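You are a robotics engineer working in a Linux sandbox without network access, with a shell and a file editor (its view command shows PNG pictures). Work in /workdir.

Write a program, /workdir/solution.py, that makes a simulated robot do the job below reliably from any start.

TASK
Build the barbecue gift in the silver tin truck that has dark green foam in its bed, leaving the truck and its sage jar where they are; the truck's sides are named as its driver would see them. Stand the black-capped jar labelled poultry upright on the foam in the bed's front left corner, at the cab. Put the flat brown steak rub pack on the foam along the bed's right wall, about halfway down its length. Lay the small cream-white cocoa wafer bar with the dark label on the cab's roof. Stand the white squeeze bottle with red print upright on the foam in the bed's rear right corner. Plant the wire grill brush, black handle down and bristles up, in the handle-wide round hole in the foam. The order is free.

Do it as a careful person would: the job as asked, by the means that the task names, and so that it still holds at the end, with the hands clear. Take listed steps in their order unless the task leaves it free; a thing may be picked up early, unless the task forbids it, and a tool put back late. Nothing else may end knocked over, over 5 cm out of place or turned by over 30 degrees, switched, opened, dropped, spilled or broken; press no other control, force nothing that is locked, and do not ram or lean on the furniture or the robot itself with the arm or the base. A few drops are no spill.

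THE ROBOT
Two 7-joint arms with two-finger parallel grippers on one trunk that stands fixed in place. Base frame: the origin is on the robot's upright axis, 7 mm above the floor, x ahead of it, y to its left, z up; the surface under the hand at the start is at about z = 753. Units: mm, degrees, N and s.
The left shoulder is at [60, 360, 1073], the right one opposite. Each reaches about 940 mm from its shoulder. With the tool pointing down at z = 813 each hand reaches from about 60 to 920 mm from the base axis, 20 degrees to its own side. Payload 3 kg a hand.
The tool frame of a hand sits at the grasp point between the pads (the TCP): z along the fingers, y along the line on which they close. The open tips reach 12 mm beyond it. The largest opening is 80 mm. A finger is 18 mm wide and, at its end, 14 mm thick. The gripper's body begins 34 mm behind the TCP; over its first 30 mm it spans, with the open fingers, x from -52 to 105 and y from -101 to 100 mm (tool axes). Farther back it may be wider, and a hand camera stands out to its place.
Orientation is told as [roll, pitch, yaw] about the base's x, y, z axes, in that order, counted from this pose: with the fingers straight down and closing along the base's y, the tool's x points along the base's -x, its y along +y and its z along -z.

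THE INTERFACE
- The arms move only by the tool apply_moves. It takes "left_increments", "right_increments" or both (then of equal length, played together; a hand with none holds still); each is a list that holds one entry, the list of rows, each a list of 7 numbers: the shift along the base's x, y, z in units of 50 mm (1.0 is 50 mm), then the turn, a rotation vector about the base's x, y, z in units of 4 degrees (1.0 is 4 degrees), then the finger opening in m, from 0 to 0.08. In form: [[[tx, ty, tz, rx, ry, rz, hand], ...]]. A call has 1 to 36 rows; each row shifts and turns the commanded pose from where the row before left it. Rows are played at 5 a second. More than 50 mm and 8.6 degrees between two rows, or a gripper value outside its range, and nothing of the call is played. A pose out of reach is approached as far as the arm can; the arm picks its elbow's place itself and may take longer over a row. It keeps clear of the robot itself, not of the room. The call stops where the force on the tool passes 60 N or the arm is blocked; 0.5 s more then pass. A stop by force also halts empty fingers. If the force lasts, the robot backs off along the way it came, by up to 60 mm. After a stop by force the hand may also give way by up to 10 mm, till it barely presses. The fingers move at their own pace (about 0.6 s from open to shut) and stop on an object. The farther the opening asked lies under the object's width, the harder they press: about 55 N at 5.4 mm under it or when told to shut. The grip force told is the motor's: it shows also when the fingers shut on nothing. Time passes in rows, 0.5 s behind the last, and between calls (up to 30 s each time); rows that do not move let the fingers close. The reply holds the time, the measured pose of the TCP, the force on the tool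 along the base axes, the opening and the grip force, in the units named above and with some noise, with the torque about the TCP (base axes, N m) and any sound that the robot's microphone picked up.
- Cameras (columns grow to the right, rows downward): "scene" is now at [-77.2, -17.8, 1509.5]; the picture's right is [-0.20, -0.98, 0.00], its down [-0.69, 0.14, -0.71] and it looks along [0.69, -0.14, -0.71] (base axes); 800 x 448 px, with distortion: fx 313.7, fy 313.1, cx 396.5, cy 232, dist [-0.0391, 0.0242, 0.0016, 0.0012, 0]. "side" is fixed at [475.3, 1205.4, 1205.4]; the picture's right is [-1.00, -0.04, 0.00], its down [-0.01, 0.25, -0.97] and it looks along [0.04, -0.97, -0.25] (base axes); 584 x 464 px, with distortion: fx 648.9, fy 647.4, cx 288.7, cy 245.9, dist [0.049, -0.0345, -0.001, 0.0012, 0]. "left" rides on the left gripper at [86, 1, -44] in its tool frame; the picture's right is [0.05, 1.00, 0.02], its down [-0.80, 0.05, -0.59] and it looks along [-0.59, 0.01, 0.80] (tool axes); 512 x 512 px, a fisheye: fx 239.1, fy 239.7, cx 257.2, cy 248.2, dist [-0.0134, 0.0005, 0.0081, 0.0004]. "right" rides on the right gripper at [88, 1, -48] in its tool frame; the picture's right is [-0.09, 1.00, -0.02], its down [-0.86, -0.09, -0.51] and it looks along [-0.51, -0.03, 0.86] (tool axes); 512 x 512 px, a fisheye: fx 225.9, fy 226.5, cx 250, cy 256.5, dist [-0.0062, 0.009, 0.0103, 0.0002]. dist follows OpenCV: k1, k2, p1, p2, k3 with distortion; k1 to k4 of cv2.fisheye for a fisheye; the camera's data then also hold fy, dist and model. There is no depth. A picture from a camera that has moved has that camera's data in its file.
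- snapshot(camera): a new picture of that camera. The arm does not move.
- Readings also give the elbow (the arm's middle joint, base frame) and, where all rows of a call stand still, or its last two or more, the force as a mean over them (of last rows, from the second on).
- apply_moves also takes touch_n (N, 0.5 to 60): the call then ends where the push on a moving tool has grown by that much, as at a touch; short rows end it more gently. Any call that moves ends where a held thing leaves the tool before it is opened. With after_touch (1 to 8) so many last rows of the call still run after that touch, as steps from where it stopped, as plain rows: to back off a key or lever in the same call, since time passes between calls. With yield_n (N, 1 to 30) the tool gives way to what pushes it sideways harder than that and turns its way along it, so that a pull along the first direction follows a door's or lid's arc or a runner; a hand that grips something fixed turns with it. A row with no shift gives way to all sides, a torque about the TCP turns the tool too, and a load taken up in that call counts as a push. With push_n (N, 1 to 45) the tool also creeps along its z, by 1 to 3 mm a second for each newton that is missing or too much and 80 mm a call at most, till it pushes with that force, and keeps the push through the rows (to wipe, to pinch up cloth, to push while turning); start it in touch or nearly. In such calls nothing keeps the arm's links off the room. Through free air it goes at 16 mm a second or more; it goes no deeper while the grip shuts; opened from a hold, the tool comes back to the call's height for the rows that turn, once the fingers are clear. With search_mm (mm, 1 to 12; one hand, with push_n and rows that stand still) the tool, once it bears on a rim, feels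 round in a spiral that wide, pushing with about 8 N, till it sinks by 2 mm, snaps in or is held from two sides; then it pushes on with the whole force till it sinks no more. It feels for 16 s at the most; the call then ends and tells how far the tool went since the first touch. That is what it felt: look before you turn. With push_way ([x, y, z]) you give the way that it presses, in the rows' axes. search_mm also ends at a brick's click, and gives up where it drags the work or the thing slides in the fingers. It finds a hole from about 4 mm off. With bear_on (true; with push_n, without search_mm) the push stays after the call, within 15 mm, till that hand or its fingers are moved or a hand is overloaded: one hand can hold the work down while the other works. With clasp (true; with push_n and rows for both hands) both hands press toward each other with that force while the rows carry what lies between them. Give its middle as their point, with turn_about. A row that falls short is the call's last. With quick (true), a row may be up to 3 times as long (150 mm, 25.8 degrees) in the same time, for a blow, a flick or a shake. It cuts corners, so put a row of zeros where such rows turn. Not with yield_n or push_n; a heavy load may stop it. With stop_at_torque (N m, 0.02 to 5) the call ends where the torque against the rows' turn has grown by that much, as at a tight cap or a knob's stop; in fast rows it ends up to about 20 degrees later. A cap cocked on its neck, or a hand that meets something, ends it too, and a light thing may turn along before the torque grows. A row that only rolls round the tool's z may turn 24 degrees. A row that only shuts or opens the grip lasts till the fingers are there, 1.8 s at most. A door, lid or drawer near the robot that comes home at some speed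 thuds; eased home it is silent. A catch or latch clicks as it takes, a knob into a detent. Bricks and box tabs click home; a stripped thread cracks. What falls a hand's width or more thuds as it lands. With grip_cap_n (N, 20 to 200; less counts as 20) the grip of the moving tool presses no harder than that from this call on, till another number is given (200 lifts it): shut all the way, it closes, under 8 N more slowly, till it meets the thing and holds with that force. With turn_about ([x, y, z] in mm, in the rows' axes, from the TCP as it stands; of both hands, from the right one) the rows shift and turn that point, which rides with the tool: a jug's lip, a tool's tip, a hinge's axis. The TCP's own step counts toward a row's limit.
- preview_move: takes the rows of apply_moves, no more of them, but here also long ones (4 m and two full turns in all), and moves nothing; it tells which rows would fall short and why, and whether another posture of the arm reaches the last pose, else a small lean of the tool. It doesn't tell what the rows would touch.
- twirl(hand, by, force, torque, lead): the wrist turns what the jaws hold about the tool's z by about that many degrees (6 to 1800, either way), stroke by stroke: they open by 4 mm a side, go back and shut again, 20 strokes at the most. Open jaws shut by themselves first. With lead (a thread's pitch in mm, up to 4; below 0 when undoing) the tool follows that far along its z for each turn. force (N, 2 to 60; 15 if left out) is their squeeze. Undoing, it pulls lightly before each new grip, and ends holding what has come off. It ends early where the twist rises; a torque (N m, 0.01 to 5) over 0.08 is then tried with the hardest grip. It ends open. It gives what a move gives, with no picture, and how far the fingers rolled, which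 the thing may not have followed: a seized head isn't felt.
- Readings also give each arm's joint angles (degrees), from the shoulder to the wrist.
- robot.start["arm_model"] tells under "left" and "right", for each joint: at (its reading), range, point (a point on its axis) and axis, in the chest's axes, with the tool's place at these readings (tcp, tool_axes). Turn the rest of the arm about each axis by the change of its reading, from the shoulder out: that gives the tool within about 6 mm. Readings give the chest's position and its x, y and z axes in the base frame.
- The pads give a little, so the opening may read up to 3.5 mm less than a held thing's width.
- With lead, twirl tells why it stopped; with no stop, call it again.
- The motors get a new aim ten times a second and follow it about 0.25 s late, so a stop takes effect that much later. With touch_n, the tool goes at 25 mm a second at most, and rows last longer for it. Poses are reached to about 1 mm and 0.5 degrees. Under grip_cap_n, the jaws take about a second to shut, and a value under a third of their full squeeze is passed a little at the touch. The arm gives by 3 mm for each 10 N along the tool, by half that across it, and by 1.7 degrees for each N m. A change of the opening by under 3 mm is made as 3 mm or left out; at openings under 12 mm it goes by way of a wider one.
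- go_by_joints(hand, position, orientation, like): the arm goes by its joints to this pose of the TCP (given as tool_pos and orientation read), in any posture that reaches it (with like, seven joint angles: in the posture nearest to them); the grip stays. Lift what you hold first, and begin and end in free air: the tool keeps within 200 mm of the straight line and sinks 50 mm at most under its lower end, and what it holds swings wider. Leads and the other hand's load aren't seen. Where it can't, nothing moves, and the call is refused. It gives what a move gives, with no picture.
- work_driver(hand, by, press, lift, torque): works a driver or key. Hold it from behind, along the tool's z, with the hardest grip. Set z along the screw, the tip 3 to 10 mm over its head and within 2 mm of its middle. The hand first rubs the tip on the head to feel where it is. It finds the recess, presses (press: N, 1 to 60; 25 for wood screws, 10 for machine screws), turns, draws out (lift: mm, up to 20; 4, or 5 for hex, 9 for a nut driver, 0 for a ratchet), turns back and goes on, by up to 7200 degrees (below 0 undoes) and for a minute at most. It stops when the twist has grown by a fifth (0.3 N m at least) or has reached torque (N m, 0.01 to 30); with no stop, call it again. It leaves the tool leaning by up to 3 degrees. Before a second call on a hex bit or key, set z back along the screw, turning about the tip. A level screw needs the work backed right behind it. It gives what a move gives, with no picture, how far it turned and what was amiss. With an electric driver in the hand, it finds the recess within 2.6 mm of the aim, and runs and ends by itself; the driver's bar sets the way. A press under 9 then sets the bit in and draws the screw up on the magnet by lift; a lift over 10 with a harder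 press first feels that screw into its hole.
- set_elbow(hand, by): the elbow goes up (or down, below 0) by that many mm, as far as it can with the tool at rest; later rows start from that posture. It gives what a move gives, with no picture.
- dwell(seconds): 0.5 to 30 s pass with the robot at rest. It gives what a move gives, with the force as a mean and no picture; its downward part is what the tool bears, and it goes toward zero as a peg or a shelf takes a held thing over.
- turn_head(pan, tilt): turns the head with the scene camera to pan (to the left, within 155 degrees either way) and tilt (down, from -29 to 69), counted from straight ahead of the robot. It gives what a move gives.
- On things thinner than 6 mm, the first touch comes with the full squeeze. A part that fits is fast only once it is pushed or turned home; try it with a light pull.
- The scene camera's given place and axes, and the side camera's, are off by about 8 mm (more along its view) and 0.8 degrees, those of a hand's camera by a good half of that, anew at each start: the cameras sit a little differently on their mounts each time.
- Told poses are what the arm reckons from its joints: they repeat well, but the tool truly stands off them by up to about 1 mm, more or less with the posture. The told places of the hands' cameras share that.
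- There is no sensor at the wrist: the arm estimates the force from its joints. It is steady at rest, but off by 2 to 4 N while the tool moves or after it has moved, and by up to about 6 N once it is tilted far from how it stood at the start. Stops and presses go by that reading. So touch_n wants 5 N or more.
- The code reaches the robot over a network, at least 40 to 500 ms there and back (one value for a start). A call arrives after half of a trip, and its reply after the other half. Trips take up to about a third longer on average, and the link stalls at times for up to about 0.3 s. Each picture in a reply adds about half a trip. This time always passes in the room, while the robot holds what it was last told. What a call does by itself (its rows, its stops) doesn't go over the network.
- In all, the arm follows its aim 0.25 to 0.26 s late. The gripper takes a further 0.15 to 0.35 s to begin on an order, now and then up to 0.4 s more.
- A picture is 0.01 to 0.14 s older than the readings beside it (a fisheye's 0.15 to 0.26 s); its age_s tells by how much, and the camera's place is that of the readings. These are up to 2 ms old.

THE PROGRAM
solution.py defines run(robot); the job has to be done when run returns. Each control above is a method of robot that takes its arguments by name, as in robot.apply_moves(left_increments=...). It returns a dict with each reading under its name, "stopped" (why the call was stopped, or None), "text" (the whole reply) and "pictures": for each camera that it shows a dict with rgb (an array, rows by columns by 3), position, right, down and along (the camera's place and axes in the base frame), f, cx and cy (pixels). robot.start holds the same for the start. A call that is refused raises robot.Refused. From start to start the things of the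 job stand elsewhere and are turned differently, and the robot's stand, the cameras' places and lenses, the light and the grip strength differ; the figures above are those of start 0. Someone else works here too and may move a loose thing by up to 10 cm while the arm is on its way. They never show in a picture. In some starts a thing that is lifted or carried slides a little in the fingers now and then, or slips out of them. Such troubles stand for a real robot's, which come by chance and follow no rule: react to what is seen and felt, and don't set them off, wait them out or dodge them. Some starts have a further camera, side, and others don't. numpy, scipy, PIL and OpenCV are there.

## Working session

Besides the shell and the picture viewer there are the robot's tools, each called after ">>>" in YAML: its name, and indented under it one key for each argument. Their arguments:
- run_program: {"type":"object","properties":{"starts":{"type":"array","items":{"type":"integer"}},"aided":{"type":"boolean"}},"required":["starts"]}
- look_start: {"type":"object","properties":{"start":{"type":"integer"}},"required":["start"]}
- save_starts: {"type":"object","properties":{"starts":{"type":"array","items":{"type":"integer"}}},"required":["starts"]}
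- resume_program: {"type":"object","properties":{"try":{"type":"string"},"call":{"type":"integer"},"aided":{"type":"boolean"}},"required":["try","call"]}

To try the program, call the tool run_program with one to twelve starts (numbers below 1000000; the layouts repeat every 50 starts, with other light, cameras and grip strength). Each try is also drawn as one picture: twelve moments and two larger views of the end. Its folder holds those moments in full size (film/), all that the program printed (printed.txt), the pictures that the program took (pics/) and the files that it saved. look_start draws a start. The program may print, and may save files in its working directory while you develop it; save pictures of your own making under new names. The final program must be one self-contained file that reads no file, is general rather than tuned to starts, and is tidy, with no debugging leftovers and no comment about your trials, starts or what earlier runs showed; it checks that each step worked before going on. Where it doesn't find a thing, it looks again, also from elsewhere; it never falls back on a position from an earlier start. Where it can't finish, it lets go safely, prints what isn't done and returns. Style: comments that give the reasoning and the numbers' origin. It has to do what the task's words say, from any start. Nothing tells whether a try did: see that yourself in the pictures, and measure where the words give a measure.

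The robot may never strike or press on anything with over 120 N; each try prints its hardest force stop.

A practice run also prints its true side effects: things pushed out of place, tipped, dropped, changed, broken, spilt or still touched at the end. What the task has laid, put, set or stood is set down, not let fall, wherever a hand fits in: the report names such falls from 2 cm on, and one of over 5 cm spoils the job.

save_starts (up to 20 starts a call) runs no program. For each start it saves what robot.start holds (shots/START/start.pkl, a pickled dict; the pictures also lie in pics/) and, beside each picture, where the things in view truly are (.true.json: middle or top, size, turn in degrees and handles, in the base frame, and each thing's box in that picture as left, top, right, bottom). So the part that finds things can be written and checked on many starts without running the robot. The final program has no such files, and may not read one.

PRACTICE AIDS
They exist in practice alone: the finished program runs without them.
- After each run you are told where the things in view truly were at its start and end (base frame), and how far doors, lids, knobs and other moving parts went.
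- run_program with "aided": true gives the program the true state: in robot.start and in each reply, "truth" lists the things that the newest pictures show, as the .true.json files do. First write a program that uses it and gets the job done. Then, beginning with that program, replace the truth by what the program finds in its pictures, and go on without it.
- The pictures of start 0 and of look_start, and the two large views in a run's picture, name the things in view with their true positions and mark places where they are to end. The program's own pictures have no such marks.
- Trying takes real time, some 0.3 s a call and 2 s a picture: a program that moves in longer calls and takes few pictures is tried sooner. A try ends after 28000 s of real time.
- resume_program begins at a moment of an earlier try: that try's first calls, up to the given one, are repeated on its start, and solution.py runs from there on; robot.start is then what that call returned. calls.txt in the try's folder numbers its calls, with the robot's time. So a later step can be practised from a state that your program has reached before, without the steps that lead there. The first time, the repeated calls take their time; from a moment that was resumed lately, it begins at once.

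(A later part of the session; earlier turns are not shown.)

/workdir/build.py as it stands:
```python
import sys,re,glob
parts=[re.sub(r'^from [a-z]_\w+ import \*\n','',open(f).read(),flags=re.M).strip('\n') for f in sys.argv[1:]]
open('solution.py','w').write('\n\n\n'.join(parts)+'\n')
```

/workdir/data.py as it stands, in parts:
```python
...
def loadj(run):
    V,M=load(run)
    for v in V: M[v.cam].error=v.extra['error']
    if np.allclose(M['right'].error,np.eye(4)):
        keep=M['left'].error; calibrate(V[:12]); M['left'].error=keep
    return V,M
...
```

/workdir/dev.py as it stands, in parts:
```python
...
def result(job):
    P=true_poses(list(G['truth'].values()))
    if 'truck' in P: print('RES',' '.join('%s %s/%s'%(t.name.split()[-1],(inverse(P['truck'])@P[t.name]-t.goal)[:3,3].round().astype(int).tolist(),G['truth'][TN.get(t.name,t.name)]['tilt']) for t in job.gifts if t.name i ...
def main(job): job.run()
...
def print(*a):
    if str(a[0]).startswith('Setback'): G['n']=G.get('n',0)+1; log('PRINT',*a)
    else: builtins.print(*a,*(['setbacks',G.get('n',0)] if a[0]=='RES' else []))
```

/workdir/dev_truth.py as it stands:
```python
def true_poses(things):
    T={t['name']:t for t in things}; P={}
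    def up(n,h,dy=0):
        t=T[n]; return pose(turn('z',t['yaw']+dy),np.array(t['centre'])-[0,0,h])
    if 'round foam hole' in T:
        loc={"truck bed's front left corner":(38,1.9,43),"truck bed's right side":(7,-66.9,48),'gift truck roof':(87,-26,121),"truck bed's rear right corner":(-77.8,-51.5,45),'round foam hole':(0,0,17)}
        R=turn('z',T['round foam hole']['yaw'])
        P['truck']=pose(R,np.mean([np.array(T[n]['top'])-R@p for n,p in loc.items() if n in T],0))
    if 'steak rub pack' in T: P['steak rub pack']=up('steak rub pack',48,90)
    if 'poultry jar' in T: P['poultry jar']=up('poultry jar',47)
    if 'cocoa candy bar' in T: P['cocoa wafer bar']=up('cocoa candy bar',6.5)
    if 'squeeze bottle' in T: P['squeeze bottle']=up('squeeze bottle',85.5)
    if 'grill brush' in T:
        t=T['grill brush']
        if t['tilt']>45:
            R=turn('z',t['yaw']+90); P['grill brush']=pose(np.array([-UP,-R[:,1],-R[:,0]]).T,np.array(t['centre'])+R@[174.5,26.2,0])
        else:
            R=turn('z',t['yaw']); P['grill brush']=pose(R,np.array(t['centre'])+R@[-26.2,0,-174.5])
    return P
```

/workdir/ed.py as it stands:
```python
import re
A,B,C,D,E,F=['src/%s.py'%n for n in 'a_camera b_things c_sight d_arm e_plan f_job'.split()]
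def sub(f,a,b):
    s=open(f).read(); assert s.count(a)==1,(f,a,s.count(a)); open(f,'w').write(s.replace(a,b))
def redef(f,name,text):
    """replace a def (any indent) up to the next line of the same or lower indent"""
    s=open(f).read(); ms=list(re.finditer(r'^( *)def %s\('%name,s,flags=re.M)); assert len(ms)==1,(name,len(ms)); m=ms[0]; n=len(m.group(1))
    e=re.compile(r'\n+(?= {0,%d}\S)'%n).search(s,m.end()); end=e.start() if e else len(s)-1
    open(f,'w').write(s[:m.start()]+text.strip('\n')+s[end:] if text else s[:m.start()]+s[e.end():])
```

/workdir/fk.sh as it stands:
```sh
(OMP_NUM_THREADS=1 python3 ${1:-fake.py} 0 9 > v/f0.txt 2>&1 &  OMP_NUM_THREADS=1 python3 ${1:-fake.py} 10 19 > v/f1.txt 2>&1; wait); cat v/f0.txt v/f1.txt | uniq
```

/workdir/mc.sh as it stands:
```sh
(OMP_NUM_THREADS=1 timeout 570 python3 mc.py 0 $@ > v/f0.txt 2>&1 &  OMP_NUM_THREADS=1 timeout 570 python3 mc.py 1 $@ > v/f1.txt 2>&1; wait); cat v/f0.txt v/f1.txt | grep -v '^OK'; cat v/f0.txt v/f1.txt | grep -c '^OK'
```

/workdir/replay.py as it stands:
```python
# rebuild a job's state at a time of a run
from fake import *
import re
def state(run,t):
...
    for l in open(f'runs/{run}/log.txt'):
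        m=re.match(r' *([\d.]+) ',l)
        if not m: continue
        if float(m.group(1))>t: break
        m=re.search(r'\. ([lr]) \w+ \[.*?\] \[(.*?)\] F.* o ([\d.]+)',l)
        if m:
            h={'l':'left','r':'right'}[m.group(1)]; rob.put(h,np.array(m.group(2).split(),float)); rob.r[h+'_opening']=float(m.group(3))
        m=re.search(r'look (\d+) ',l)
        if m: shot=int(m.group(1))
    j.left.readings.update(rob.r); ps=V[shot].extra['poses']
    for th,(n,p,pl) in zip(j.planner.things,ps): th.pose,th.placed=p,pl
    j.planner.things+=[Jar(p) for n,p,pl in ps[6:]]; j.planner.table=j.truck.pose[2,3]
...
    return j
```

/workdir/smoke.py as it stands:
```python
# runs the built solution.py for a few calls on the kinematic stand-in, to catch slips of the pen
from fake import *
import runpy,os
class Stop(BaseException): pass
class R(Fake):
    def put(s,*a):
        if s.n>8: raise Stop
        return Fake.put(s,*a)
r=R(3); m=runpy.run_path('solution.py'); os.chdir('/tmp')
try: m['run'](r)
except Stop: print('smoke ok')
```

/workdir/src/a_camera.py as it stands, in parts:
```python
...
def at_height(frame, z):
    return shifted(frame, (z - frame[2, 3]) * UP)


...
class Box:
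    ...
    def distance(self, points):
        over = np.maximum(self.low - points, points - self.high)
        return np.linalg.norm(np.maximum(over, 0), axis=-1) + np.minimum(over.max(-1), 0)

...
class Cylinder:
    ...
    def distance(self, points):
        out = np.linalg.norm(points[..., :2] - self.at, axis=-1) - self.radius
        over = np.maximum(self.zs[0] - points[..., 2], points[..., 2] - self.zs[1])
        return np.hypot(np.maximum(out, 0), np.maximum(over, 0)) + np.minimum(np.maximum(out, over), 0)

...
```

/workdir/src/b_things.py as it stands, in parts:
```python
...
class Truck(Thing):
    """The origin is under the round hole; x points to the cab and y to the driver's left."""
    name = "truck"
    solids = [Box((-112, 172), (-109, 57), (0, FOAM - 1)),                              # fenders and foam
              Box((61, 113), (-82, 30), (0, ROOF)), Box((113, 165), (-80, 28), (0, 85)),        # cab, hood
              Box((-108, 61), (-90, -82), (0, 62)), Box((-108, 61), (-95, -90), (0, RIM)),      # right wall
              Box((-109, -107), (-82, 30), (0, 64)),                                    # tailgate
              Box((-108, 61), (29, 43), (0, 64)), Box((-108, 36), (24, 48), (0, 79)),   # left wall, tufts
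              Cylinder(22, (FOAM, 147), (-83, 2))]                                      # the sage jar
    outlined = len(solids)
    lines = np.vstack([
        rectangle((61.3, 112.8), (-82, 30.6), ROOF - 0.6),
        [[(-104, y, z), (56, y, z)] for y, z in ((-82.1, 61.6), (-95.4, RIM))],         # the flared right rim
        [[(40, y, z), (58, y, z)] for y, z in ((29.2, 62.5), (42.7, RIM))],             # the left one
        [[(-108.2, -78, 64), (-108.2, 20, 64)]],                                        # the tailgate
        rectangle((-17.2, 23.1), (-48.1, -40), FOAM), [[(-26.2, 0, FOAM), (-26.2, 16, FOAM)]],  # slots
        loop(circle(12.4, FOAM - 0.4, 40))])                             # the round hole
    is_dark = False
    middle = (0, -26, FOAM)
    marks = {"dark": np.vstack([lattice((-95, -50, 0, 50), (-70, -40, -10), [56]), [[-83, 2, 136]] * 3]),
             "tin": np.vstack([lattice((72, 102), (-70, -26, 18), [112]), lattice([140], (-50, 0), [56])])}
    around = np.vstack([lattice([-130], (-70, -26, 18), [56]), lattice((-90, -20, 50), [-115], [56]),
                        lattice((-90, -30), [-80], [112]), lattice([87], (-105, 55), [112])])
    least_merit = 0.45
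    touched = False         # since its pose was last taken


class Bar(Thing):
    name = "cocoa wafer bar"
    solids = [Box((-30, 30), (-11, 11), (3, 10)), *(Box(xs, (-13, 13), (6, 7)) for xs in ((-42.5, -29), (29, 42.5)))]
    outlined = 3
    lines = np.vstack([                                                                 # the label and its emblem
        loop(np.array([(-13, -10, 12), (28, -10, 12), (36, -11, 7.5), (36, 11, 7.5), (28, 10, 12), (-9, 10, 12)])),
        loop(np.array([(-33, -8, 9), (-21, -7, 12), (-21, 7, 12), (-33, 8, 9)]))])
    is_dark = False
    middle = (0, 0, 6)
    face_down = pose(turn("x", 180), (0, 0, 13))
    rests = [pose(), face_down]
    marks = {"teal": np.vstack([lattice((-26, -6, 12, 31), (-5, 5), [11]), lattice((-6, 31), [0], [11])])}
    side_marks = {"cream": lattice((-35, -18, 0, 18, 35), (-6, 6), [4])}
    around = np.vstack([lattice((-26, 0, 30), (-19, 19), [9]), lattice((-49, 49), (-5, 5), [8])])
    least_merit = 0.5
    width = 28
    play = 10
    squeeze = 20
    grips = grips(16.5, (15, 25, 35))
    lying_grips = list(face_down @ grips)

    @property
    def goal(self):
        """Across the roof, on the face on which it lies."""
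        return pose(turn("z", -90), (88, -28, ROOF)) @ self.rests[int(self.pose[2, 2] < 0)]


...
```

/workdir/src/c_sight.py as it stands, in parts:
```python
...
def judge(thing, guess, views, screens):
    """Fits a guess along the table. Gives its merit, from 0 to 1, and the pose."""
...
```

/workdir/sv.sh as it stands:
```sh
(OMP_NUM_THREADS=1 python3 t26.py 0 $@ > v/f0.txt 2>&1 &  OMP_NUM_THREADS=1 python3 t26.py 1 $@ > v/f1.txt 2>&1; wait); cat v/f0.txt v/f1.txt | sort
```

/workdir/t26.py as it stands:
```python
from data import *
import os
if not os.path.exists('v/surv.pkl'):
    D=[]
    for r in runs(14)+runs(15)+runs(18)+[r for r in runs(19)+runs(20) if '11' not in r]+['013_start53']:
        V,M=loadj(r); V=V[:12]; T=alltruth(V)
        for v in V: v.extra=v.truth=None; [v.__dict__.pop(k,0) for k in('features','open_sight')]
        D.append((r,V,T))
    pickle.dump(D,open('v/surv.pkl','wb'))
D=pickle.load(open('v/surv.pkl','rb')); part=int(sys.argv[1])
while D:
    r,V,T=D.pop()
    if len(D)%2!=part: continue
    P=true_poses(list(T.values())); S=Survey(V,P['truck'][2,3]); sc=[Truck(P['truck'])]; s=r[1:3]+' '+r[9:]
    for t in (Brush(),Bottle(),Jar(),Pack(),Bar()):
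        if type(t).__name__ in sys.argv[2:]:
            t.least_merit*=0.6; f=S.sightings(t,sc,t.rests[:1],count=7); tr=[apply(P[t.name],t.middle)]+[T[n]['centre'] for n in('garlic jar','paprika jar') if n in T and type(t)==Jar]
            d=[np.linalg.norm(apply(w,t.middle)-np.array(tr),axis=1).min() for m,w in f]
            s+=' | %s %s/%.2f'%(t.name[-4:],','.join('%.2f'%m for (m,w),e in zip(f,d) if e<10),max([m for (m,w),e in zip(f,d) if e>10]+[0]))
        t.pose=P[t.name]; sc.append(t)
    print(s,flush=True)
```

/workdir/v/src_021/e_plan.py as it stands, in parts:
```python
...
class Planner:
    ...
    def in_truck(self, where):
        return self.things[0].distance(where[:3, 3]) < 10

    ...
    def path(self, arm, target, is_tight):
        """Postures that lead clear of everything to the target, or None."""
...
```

```bash
cd /workdir && time sh fk.sh 2>&1 | tail -30
```

```text
0 3 bar:l 0.6/2.9 h53 v2 pack:l 0.0/2.3 h49 v2 jar:l 0.0/0.5 h51 v2 bottle:l 0.0/0.5 h51 v2 brush:l 0.3/0.1 h49 v2 159 10s
1 3 bar:l 0.4/2.2 h52 v2 pack:l 0.0/0.0 h69 v2 jar:l 0.0/0.0 h51 v2 bottle:l 0.0/0.0 h52 v2 brush:l 0.3/0.2 h49 v2 163 7s
2 3 bar:l 0.5/2.5 h73 v2 pack:l 0.0/0.0 h70 v2 jar:l 0.0/0.7 h51 v2 bottle:l 0.0/0.0 h51 v2 brush:l 0.3/0.1 h49 v2 163 8s
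3 3 bar:l 0.9/2.4 h52 v2 pack:l 0.0/0.1 h69 v2 jar:l 0.0/0.0 h51 v2 bottle:l 0.0/0.1 h51 v2 brush:l 0.3/0.2 h49 v2 158 8s
4 3 bar:l 0.6/2.2 h52 v2 pack:r* 0.6/0.0 pack:l 0.3/0.0 h49 v2 jar:l 0.0/0.0 h50 v2 bottle:l 0.0/0.0 h52 v2 brush:l 0.4/0.1 h49 v2 180 10s
5 3 bar:l 0.4/2.3 h52 v2 pack:l 0.8/0.0 h58 v2 jar:l 0.0/0.5 h51 v2 bottle:l 0.0/0.1 h52 v2 brush:l 0.4/0.1 h49 v2 151 9s
6 3 bar:l 0.4/2.7 h133 v2 pack:l 0.0/0.6 h81 v2 jar:l 0.0/0.3 h51 v2 bottle:l 0.0/0.2 h52 v2 brush:l 0.3/0.1 h49 v2 170 11s
7 3 bar:l 0.3/2.2 h52 v2 pack:l 0.0/0.0 h70 v2 jar:l 0.0/0.1 h50 v2 bottle:l 0.0/0.0 h52 v2 brush:l 0.3/0.2 h49 v2 156 8s
8 3 bar:l 0.4/2.3 h52 v2 pack:l 0.0/0.0 h49 v2 jar:l 0.0/0.0 h51 v2 bottle:l 0.0/0.0 h52 v2 brush:l 0.4/0.1 h49 v2 154 8s
9 3 bar:l 0.7/2.6 h53 v2 pack:l 0.0/0.1 h49 v2 jar:l 0.0/0.6 h51 v2 bottle:l 0.0/0.1 h52 v2 brush:l 0.3/0.1 h49 v2 160 10s
10 3 bar:l 0.4/2.4 h132 v2 pack:l 2.7/0.0 h70 v2 jar:l 0.0/0.0 h50 v2 bottle:l 0.0/0.0 h51 v2 brush:l 0.3/0.2 h49 v2 177 9s
11 3 bar:l 0.4/2.6 h53 v2 pack:l 2.9/0.5 h50 v2 jar:l 0.0/0.8 h51 v2 bottle:l 0.0/0.1 h52 v2 brush:l 0.4/0.1 h49 v2 159 9s
12 3 bar:l 1.7/2.4 h52 v2 pack:l 0.0/0.1 h70 v2 jar:l 0.0/0.0 h51 v2 bottle:l 0.0/0.1 h52 v2 brush:l 0.3/0.2 h49 v2 167 8s
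13 3 bar:l 0.3/2.4 h52 v2 pack:l 0.0/0.0 h49 v2 jar:l 0.0/0.1 h51 v2 bottle:l 0.0/0.0 h51 v2 brush:l 0.3/0.1 h49 v2 151 7s
14 3 bar:l 0.6/2.6 h53 v2 pack:l 0.0/0.0 h76 v2 jar:l 0.0/0.7 h51 v2 bottle:l 0.0/0.0 h52 v2 brush:l 0.3/0.1 h49 v2 162 8s
15 3 bar:l 0.3/2.3 h52 v2 pack:l 0.0/0.6 h49 v2 jar:l 0.0/0.5 h51 v2 bottle:l 0.0/0.1 h52 v2 brush:l 0.3/0.2 h49 v2 163 11s
16 3 bar:l 1.0/2.6 h53 v2 pack:l 0.0/0.0 h70 v2 jar:l 0.0/0.0 h51 v2 bottle:l 0.0/0.0 h52 v2 brush:l 0.3/0.1 h49 v2 156 8s
17 3 bar:l 0.4/2.4 h52 v2 pack:l 0.0/0.1 h70 v2 jar:l 0.0/0.0 h51 v2 bottle:l 0.0/0.1 h52 v2 brush:l 0.4/0.2 h49 v2 154 7s
18 3 jar:r* 0.0/0.0 bar:l 0.4/2.2 h53 v2 pack:l 1.2/0.5 h76 v2 jar:l 0.0/0.6 h58 v2 bottle:l 0.1/0.0 h51 v2 brush:l 0.3/0.1 h49 v2 183 14s
19 3 bar:l 0.7/2.6 h53 v2 pack:l 2.4/0.0 h50 v2 jar:l 0.0/0.0 h50 v2 bottle:l 0.0/0.0 h51 v2 brush:l 0.4/0.1 h49 v2 159 7s
real	1m30.265s
user	2m55.816s
sys	0m0.840s
```

```bash
cd /workdir && cat mc.py | head -60; time sh mc.sh 0 40 0 2>&1 | tail -20
```

```text
# Monte-Carlo of fallen things on real clutter maps. mc.py part seed count kinds
from replay import *
import copy,os,io,contextlib
if not os.path.exists('v/lay.pkl'):
    L={}
    for r,V,T in pickle.load(open('v/surv.pkl','rb')):
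        k=int(r.split('start')[1])%50
        if k in L: continue
        P=true_poses(list(T.values())); th=[c(P[c.name]) for c in(Truck,Bar,Pack,Jar,Bottle,Brush)]; S=Survey(V,P['truck'][2,3])
        th+=[Jar(w) for m,w in S.sightings(Jar(),th,[pose()],7)]; c=Clutter(S,th); c.gaps=c.gaps.astype(np.float32); L[k]=([t.pose for t in th],c)
    pickle.dump(L,open('v/lay.pkl','wb'))
L=pickle.load(open('v/lay.pkl','rb'))
def case(seed,kinds):
    rng=np.random.default_rng(seed); k=list(L)[seed%len(L)]; n=int(rng.choice(kinds)); j=J(Fake(k)); p=j.planner; poses,c=L[k]; p.clutter=copy.copy(c); j.out=[]; j.is_jar_chosen=True
    for t,w in zip(p.things,poses): t.pose=w
    p.things+=[Jar(w) for w in poses[6:]]; p.table=poses[0][2,3]
    for t in j.gifts[:n]: t.pose=j.truck.pose@t.goal; t.placed=True
    t=j.gifts[n]; src=t.place; moved=rng.random()<0.25
    for _ in range(999):
        rest=t.rests[0 if moved or len(t.rests)==1 else 2 if n==1 and rng.random()<.2 else 1]; rest=shifted(rest,apply(rest,t.middle)*[-1,-1,0])
        spot=src+(0 if moved else (rng.random()**2*.8 if seed<1000 else .55+.3*rng.random()))*(j.truck.place-src)+rng.normal(size=3)*50; spot[2]=p.table
        w=pose(turn('z',heading(poses[5][:3,2])+rng.normal()*35 if n==4 else rng.random()*360),spot)@rest; pts=apply(w,t.skin())
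        if p.gaps(pts,t).min()>1 and spot[0]>250 and pts[:,0].min()>150: break
    t.pose=w; return j,t,k
if __name__=='__main__':
  for seed in (list(eval(sys.argv[2])) if ',' in sys.argv[2] else range(int(sys.argv[2]),int(sys.argv[2])+int(sys.argv[3])))[int(sys.argv[1])::2]:
    j,t,k=case(seed,[int(c) for c in sys.argv[4]]); t0=time.time(); d='%d L%d %s %s h%d z%d'%(seed,k,t.name.split()[-1],t.place[:2].round(),heading(t.pose[:3,2]),round(t.pose[2,2]+2*abs(t.pose[2,1]))); f=io.StringIO()
    with contextlib.redirect_stdout(f):
        for _ in range(7):
            if not t.placed and f.getvalue().count('Setback')<3: j.attempt(j.advance,t)
    print('OK ' if t.placed else 'BAD',d,*[o for o in j.out if o[0]!='h'],f.getvalue()[9:27].strip(),'%.0fs'%(time.time()-t0),flush=True)
BAD 26 L18 bar [609.  86.] h107 z-1 bar:l* 0.3/2.2 bar:l* 1.5/2.2 bar:l* 1.5/2.2 bar:l* 1.5/2.2 bar:l* 1.5/2.2 bar:l* 1.5/2.2 bar:l* 1.5/2.2  4s
BAD 28 L7 bar [660.  19.] h28 z-1 brush:r* 0.2/0.2 SHOVE bar:l* 0.8/2.2 bar:l* 1.4/2.2 bar:l* 1.4/2.2 bar:l* 1.4/2.2 bar:l* 1.4/2.2 no grip reaches it 7s
BAD 38 L7 bar [507.  42.] h-75 z-1 bar:l* 0.3/2.2 bar:l* 1.4/2.2 bar:l* 1.4/2.2 bar:l* 1.4/2.2 bar:l* 1.4/2.2 bar:l* 1.4/2.2 bar:l* 1.4/2.2  4s
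BAD 1 L1 bar [602.  75.] h-178 z-1 bar:l* 1.6/2.2 bar:l* 1.4/2.2 bar:l* 1.4/2.2 bar:l* 1.4/2.2 bar:l* 1.4/2.2 bar:l* 1.4/2.2 bar:l* 1.4/2.2  4s
BAD 5 L4 bar [556. 134.] h48 z-1 bar:l* 0.4/2.2 bar:l* 1.4/2.2 bar:l* 1.4/2.2 bar:l* 1.4/2.2 bar:l* 1.4/2.2 bar:l* 1.4/2.2 bar:l* 1.4/2.2  4s
BAD 7 L6 bar [693.  65.] h-135 z-1 bar:l* 1.7/2.7 bar:l* 1.8/2.7 bar:l* 1.8/2.7 bar:l* 1.8/2.7 bar:l* 1.8/2.7 bar:l* 1.8/2.7 bar:l* 1.8/2.7  14s
BAD 9 L9 bar [305. 379.] h-120 z-1 bar:l* 0.8/2.7 bar:l* 1.6/2.4 bar:l* 1.6/2.4 bar:l* 1.6/2.4 bar:l* 1.6/2.4 bar:l* 1.6/2.4 bar:l* 1.6/2.4  4s
BAD 13 L3 bar [649. 257.] h-109 z-1 bar:l* 0.5/2.4 bar:l* 1.6/2.4 bar:l* 1.6/2.4 bar:l* 1.6/2.4 bar:l* 1.6/2.4 bar:l* 1.6/2.4 bar:l* 1.6/2.4  4s
BAD 15 L4 bar [502.  64.] h-37 z-1 bar:l* 0.3/2.2 bar:l* 1.4/2.2 bar:l* 1.4/2.2 bar:l* 1.4/2.2 bar:l* 1.4/2.2 bar:l* 1.4/2.2 bar:l* 1.4/2.2  4s
BAD 17 L6 bar [467.  85.] h1 z-1 bar:l* 0.7/2.7 bar:l* 1.8/2.7 bar:l* 1.8/2.7 bar:l* 1.8/2.7 bar:l* 1.8/2.7 bar:l* 1.8/2.7 bar:l* 1.8/2.7  4s
BAD 19 L9 bar [679. 105.] h168 z-1 jar:l* 0.0/0.0 brush:r* 2.1/1.0 SHOVE jar:l* 0.0/0.0 SHOVE bar:l* 0.3/2.4 bar:l* 1.6/2.4 no grip reaches it 14s
BAD 21 L1 bar [381. 182.] h-96 z-1 bar:l* 0.3/2.2 bar:l* 1.4/2.2 bar:l* 1.4/2.2 bar:l* 1.4/2.2 bar:l* 1.4/2.2 bar:l* 1.4/2.2 bar:l* 1.4/2.2  4s
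BAD 23 L3 bar [481. 225.] h-142 z-1 bar:l* 2.2/2.4 bar:l* 1.6/2.4 bar:l* 1.6/2.4 bar:l* 1.6/2.4 bar:l* 1.6/2.4 bar:l* 1.6/2.4 bar:l* 1.6/2.4  14s
BAD 27 L6 bar [529.  77.] h-165 z-1 bar:l* 1.4/2.7 bar:l* 1.8/2.7 bar:l* 1.8/2.7 bar:l* 1.8/2.7 bar:l* 1.8/2.7 bar:l* 1.8/2.7 bar:l* 1.8/2.7  4s
BAD 31 L1 bar [385.  97.] h-75 z-1 bar:l* 0.3/2.2 bar:l* 1.4/2.2 bar:l* 1.4/2.2 bar:l* 1.4/2.2 bar:l* 1.4/2.2 bar:l* 1.4/2.2 bar:l* 1.4/2.2  4s
BAD 33 L3 bar [480. 367.] h39 z-1 bar:l* 0.3/2.4 bar:l* 1.6/2.4 bar:l* 1.6/2.4 bar:l* 1.6/2.4 bar:l* 1.6/2.4 bar:l* 1.6/2.4 bar:l* 1.6/2.4  4s
BAD 35 L4 bar [475. 216.] h-89 z-1 bar:l* 0.8/2.2 bar:l* 1.4/2.2 bar:l* 1.4/2.2 bar:l* 1.4/2.2 bar:l* 1.4/2.2 bar:l* 1.4/2.2 bar:l* 1.4/2.2  4s
BAD 37 L6 bar [523. 153.] h72 z-1 bar:l* 0.5/2.7 bar:l* 1.8/2.7 bar:l* 1.8/2.7 bar:l* 1.8/2.7 bar:l* 1.8/2.7 bar:l* 1.8/2.7 bar:l* 1.8/2.7  4s
BAD 39 L9 bar [470. 246.] h-165 z-1 bar:l* 0.3/2.4 bar:l* 1.6/2.4 bar:l* 1.6/2.4 bar:l* 1.6/2.4 bar:l* 1.6/2.4 bar:l* 1.6/2.4 bar:l* 1.6/2.4  5s
8
real	1m52.675s
user	3m31.496s
sys	0m0.600s
```

```bash
cd /workdir && time sh sv.sh Bar 2>&1 | tail -50
```

```text
13 53 |  bar 0.63/0.00
14 0 |  bar 0.75/0.38
14 1 |  bar 0.71/0.34
14 18 |  bar 0.78,0.71/0.00
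14 2 |  bar 0.76/0.37
14 5 |  bar 0.68/0.00
14 54 |  bar 0.78/0.37
15 3 |  bar 0.76/0.00
15 6 |  bar 0.76/0.46
15 7 |  bar 0.68/0.34
15 9 |  bar 0.73/0.00
18 10 |  bar 0.73/0.45
18 11 |  bar 0.79/0.33
18 12 |  bar 0.68/0.37
18 13 |  bar 0.72/0.47
18 14 |  bar 0.56/0.30
18 15 |  bar 0.72,0.72/0.46
19 16 |  bar 0.63/0.39
19 17 |  bar 0.78/0.50
19 19 |  bar 0.55/0.37
19 61 |  bar 0.74,0.74/0.36
19 8 |  bar 0.76/0.35
20 52 |  bar 0.76,0.69/0.37
20 55 |  bar 0.73/0.38
20 57 |  bar 0.67/0.35
20 60 |  bar 0.78/0.00
20 64 |  bar 0.79/0.37
real	4m22.811s
user	8m23.672s
sys	0m4.369s
```

```bash
cd /workdir && python3 - <<'E'
from ed import *
sub(E,"""        return self.things[0].distance(where[:3, 3]) < 10""","""        return self.things[0].distance(at_height(where, self.table + 20)[:3, 3]) < 0""")
sub(B,"""    least_merit = 0.5
    width = 28""","""    least_merit = 0.45
    width = 28""")
E
sh mc.sh 0 40 0 2>&1 | tail -20; cat replay.py; cat t38.py; ls runs* tries* 2>/dev/null | head -5; ls
```

```text
40
# rebuild a job's state at a time of a run
from fake import *
import re
def state(run,t):
    NV=12+(int(run[:3])>20); V,M=loadj(run); k=int(run.split('start')[1])%50; rob=Fake(k); j=Job(rob); shot=None
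    for l in open(f'runs/{run}/log.txt'):
        m=re.match(r' *([\d.]+) ',l)
        if not m: continue
        if float(m.group(1))>t: break
        m=re.search(r'\. ([lr]) \w+ \[.*?\] \[(.*?)\] F.* o ([\d.]+)',l)
        if m:
            h={'l':'left','r':'right'}[m.group(1)]; rob.put(h,np.array(m.group(2).split(),float)); rob.r[h+'_opening']=float(m.group(3))
        m=re.search(r'look (\d+) ',l)
        if m: shot=int(m.group(1))
    j.left.readings.update(rob.r); ps=V[shot].extra['poses']
    for th,(n,p,pl) in zip(j.planner.things,ps): th.pose,th.placed=p,pl
    j.planner.things+=[Jar(p) for n,p,pl in ps[6:]]; j.planner.table=j.truck.pose[2,3]
    first=[globals()[n](p) for n,p,pl in V[NV].extra['poses'] if p is not None]
    j.planner.clutter=Clutter(Survey(V[:NV],j.planner.table),first); j.V=V; j.views=V[:NV]; j.shot=shot
    return j
from data import *
Thing.handled=True; G=pickle.load(open('v/groups.pkl','rb')); ims=[]; out=collections.defaultdict(list)
for run,i,vs,th,t,place,scr,tb in G:
    if type(th).__name__ not in sys.argv[1:] or 5<t['tilt']<80: continue
    keep=th.least_merit; th.least_merit=0.8*keep; f=Survey(vs,tb,place,260).sightings(th,scr,th.rests)
    c={Jar:(0,0,47),Bottle:(0,0,85.5),Brush:(0,0,174)}.get(type(th),th.middle); d=[np.linalg.norm(apply(w,c)-t['centre']) for m,w in f]; lim=32 if type(th)==Brush else 12
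    good=max([(m,e) for (m,w),e in zip(f,d) if e<lim]+[(0,0)]); bad=max([(m,e) for (m,w),e in zip(f,d) if e>=lim]+[(0,0)])
    out[th.name].append('%s:%d%s %.2f(%d)/%.2f(%d)'%(run[9:],i,'L'*(t['tilt']>45),*good,*bad))
    if f and (good[0]<bad[0]+.05 or good[0]<keep+.05): ims+=[overlay(v,th,f[0][1],s=240,size=90) for v in vs]
for n,o in out.items(): print(n,' | '.join(o))
if ims: cv2.imwrite('v/a.png',mont(ims[:18],6,240))
runs:
002_start0
003_start0
004_start0
005_start1
aided.py
base.py
build.py
cam.py
data.py
dev.py
dev_truth.py
e1.py
e2.py
e3.py
e4.py
e5.py
e6.py
e7.py
e8.py
ed.py
fake.py
fk.sh
labels.py
lg.sh
mc.py
mc.sh
mont.py
ng.sh
pics
replay.py
runs
shots
show.py
slips.py
smoke.py
solution.py
src
start0
summ.py
sv.sh
t1.py
t10.py
t11.py
t12.py
t13.py
t14.py
t15.py
t16.py
t17.py
t18.py
t19.py
t2.py
t20.py
t21.py
t22.py
t23.py
t24.py
t25.py
t26.py
t27.py
t28.py
t29.py
t3.py
t30.py
t31.py
t32.py
t33.py
t34.py
t35.py
t36.py
t37.py
t38.py
t39.py
t4.py
t40.py
t41.py
t42.py
t43.py
t44.py
t45.py
t46.py
t47.py
t48.py
t49.py
t5.py
t50.py
t51.py
t52.py
t53.py
t54.py
t55.py
t56.py
t6.py
t7.py
t8.py
t9.py
v
x_drop.py
x_labels.py
x_t.py
```

```bash
cd /workdir && cat data.py | head -50; cat > t57.py <<'E'
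# single-view merits of the bar in pick_up looks of past runs
from data import *
import glob,os
out=[]
for d in sorted(glob.glob('runs/0[12]*'))[int(sys.argv[1])::2]:
    run=d.split('/')[1]
    if int(run[:3])<14 or not os.path.exists(d+'/shots.pkl'): continue
    try: V,M=loadj(run)
    except Exception as e: continue
    ms=[]
    for v in V:
        e=v.extra
        if e['tag'].startswith('pick_up cocoa') and e['poses']:
            th=[globals()[n](p) for n,p,pl in e['poses'] if p is not None]
            bar=[t for t in th if isinstance(t,Bar)]
            if not bar: continue
            bar=bar[0]; scr=[t for t in th if t is not bar]
            if np.linalg.norm(v.eye-bar.place)>330: continue
            t=[t for t in e['truth'] or [] if t['name']=='cocoa candy bar']
            dd=np.linalg.norm(bar.place-t[0]['centre']) if t else -1
            ms.append('%.2f%s'%(judge(bar,bar.pose,[v],scr)[0],'' if 0<=dd<6 else '(%d)'%dd))
    print(run[1:3],run[9:],*ms,end=' | ')
E
(OMP_NUM_THREADS=1 python3 t57.py 0 > v/f0.txt 2>&1 & OMP_NUM_THREADS=1 python3 t57.py 1 > v/f1.txt 2>&1; wait); cat v/f0.txt v/f1.txt
```

```text
import sys,pickle,glob,time; sys.path.insert(0,'src')
from f_job import *
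from mont import mont
exec(open('dev_truth.py').read())
np.set_printoptions(linewidth=200,suppress=True)
def load(run):
    S=pickle.load(open(f'runs/{run}/shots.pkl','rb')); M={'left':Mount(),'right':Mount()}; V=[]
    for s in S:
        v=View(s['pic'],s['tool'],s['open'],M[s['cam']]); v.tag=s['tag']; v.cam=s['cam']; v.truth=s.get('truth'); v.hold=s.get('hold'); v.extra=s; V.append(v)
    return V,M
def ortho(v,F,xr,yr,s=3,gam=1,grid=20):
    xs=np.arange(xr[0],xr[1],1/s); ys=np.arange(yr[1],yr[0],-1/s); X,Y=np.meshgrid(xs,ys)
    uv=v.project(apply(F,np.stack([X,Y,0*X],-1))).astype(np.float32)
    im=cv2.remap(v.rgb,uv[...,0],uv[...,1],cv2.INTER_CUBIC)[:,:,::-1]; im=(255*(im/255.)**gam).astype(np.uint8).copy()
    if grid:
        for x in range(int(np.ceil(xr[0]/grid))*grid,xr[1],grid):
            cv2.putText(im,str(x),(int((x-xr[0])*s)-8,12),0,0.35,(0,200,0),1)
            for y in range(int(np.ceil(yr[0]/grid))*grid,yr[1],grid):
                cv2.circle(im,(int((x-xr[0])*s),int((yr[1]-y)*s)),1,(0,200,0),-1)
                cv2.putText(im,str(y),(0,int((yr[1]-y)*s)+4),0,0.35,(0,200,0),1)
    return im
RUNS=['005_start1','006_start2','006_start3','006_start4','006_start5']
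def loadc(run):
    V,M=load(run); C=pickle.load(open('v/cal.pkl','rb'))
    for h in M: M[h].error=C[run,h]
    return V,M
def overlay(v,thing,where,s=4,size=None,gam=0.6,dots=True,col=(0,255,0),im=None):
    d=thing.edges(apply(inverse(where),v.eye)); px=v.project(apply(where,d[:,0]))
    c=(px.min(0)+px.max(0))/2; half=size or (np.ptp(px,axis=0).max()/2+12)
    W=640 if s is None or s<20 else s; k=W/(2*half)
    A=np.array([[k,0,W/2-k*c[0]],[0,k,W/2-k*c[1]]])
    im=cv2.warpAffine((255*(v.rgb[:,:,::-1]/255.)**gam).astype(np.uint8),A,(W,W),flags=cv2.INTER_CUBIC)
    if dots:
        for p in px@A[:,:2].T+A[:,2]: cv2.circle(im,(int(p[0]*8),int(p[1]*8)),7,col,-1,cv2.LINE_AA,3)
    return im
def loadj(run):
    V,M=load(run)
    for v in V: M[v.cam].error=v.extra['error']
    if np.allclose(M['right'].error,np.eye(4)):
        keep=M['left'].error; calibrate(V[:12]); M['left'].error=keep
    return V,M
def alltruth(V,i=None):
    T={}
    for v in V[:None if i is None else i+1]: T.update({t['name']:t for t in v.truth or []})
    return T
def runs(n): return sorted([r[5:] for r in glob.glob('runs/%03d_*'%n)],key=lambda r:int(r.split('start')[1]))
14 0 0.92 0.77 | 14 18 0.84 0.81 0.83 0.83 | 14 5 0.82 0.00(87) 0.79 0.72 | 15 3 0.84 | 15 7 0.77 0.73 | 16 3 | 16 7 | 17 3 0.82 | 17 7 0.76 0.80 | 18 10 0.82 0.00(57) 0.85 0.90 | 18 12 0.78 | 18 14 0.86 0.74 | 19 11 0.90 0.90 | 19 17 0.91 0.78 0.82 0.81 | 19 61 0.91 0.83 | 20 11 0.90 0.89 | 20 55 0.83 0.73 | 20 60 0.91 0.00(65) 0.88 0.67 | 21 53 0.82 | 21 57 0.75 0.67 | 21 59 0.81 0.00(88) 0.83 0.80 | 14 1 0.80 0.77 0.87 0.75 | 14 2 0.69 0.75 | 14 54 0.84 0.83 | 15 6 0.82 0.79 0.58 0.81 0.87 0.80 0.87 0.77 0.54 0.90 0.72 | 15 9 0.84 0.68 | 16 6 | 16 9 | 17 6 0.84 0.00(94) 0.00 0.85 0.78 | 17 9 0.84 0.70 | 18 11 0.91 0.82 | 18 13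 0.83 0.80 | 18 15 0.79 0.67 | 19 16 0.89 0.71 0.78 | 19 19 0.76 0.71 | 19 8 0.81 0.80 | 20 52 0.81 0.72 | 20 57 0.78 0.76 | 20 64 0.91 0.75 | 21 51 0.77 0.71 0.70 0.65 | 21 56 0.92 0.79 | 21 58 0.79 0.75 | 21 68 0.84 0.79 0.78 0.00(70) 0.81 0.82 | 
```

```bash
cd /workdir && cp -r src v/src_022 && sed -i 's/for t in job.gifts if t.name in P))/for t in job.gifts if t.name in P and t.pose is not None))/' dev.py && python3 build.py src/[a-f]_*.py dev_truth.py dev.py && python3 smoke.py; df -h /workdir | tail -1
```

```text
smoke ok
/dev/vda        252G  6.1G   76G   8% /
```

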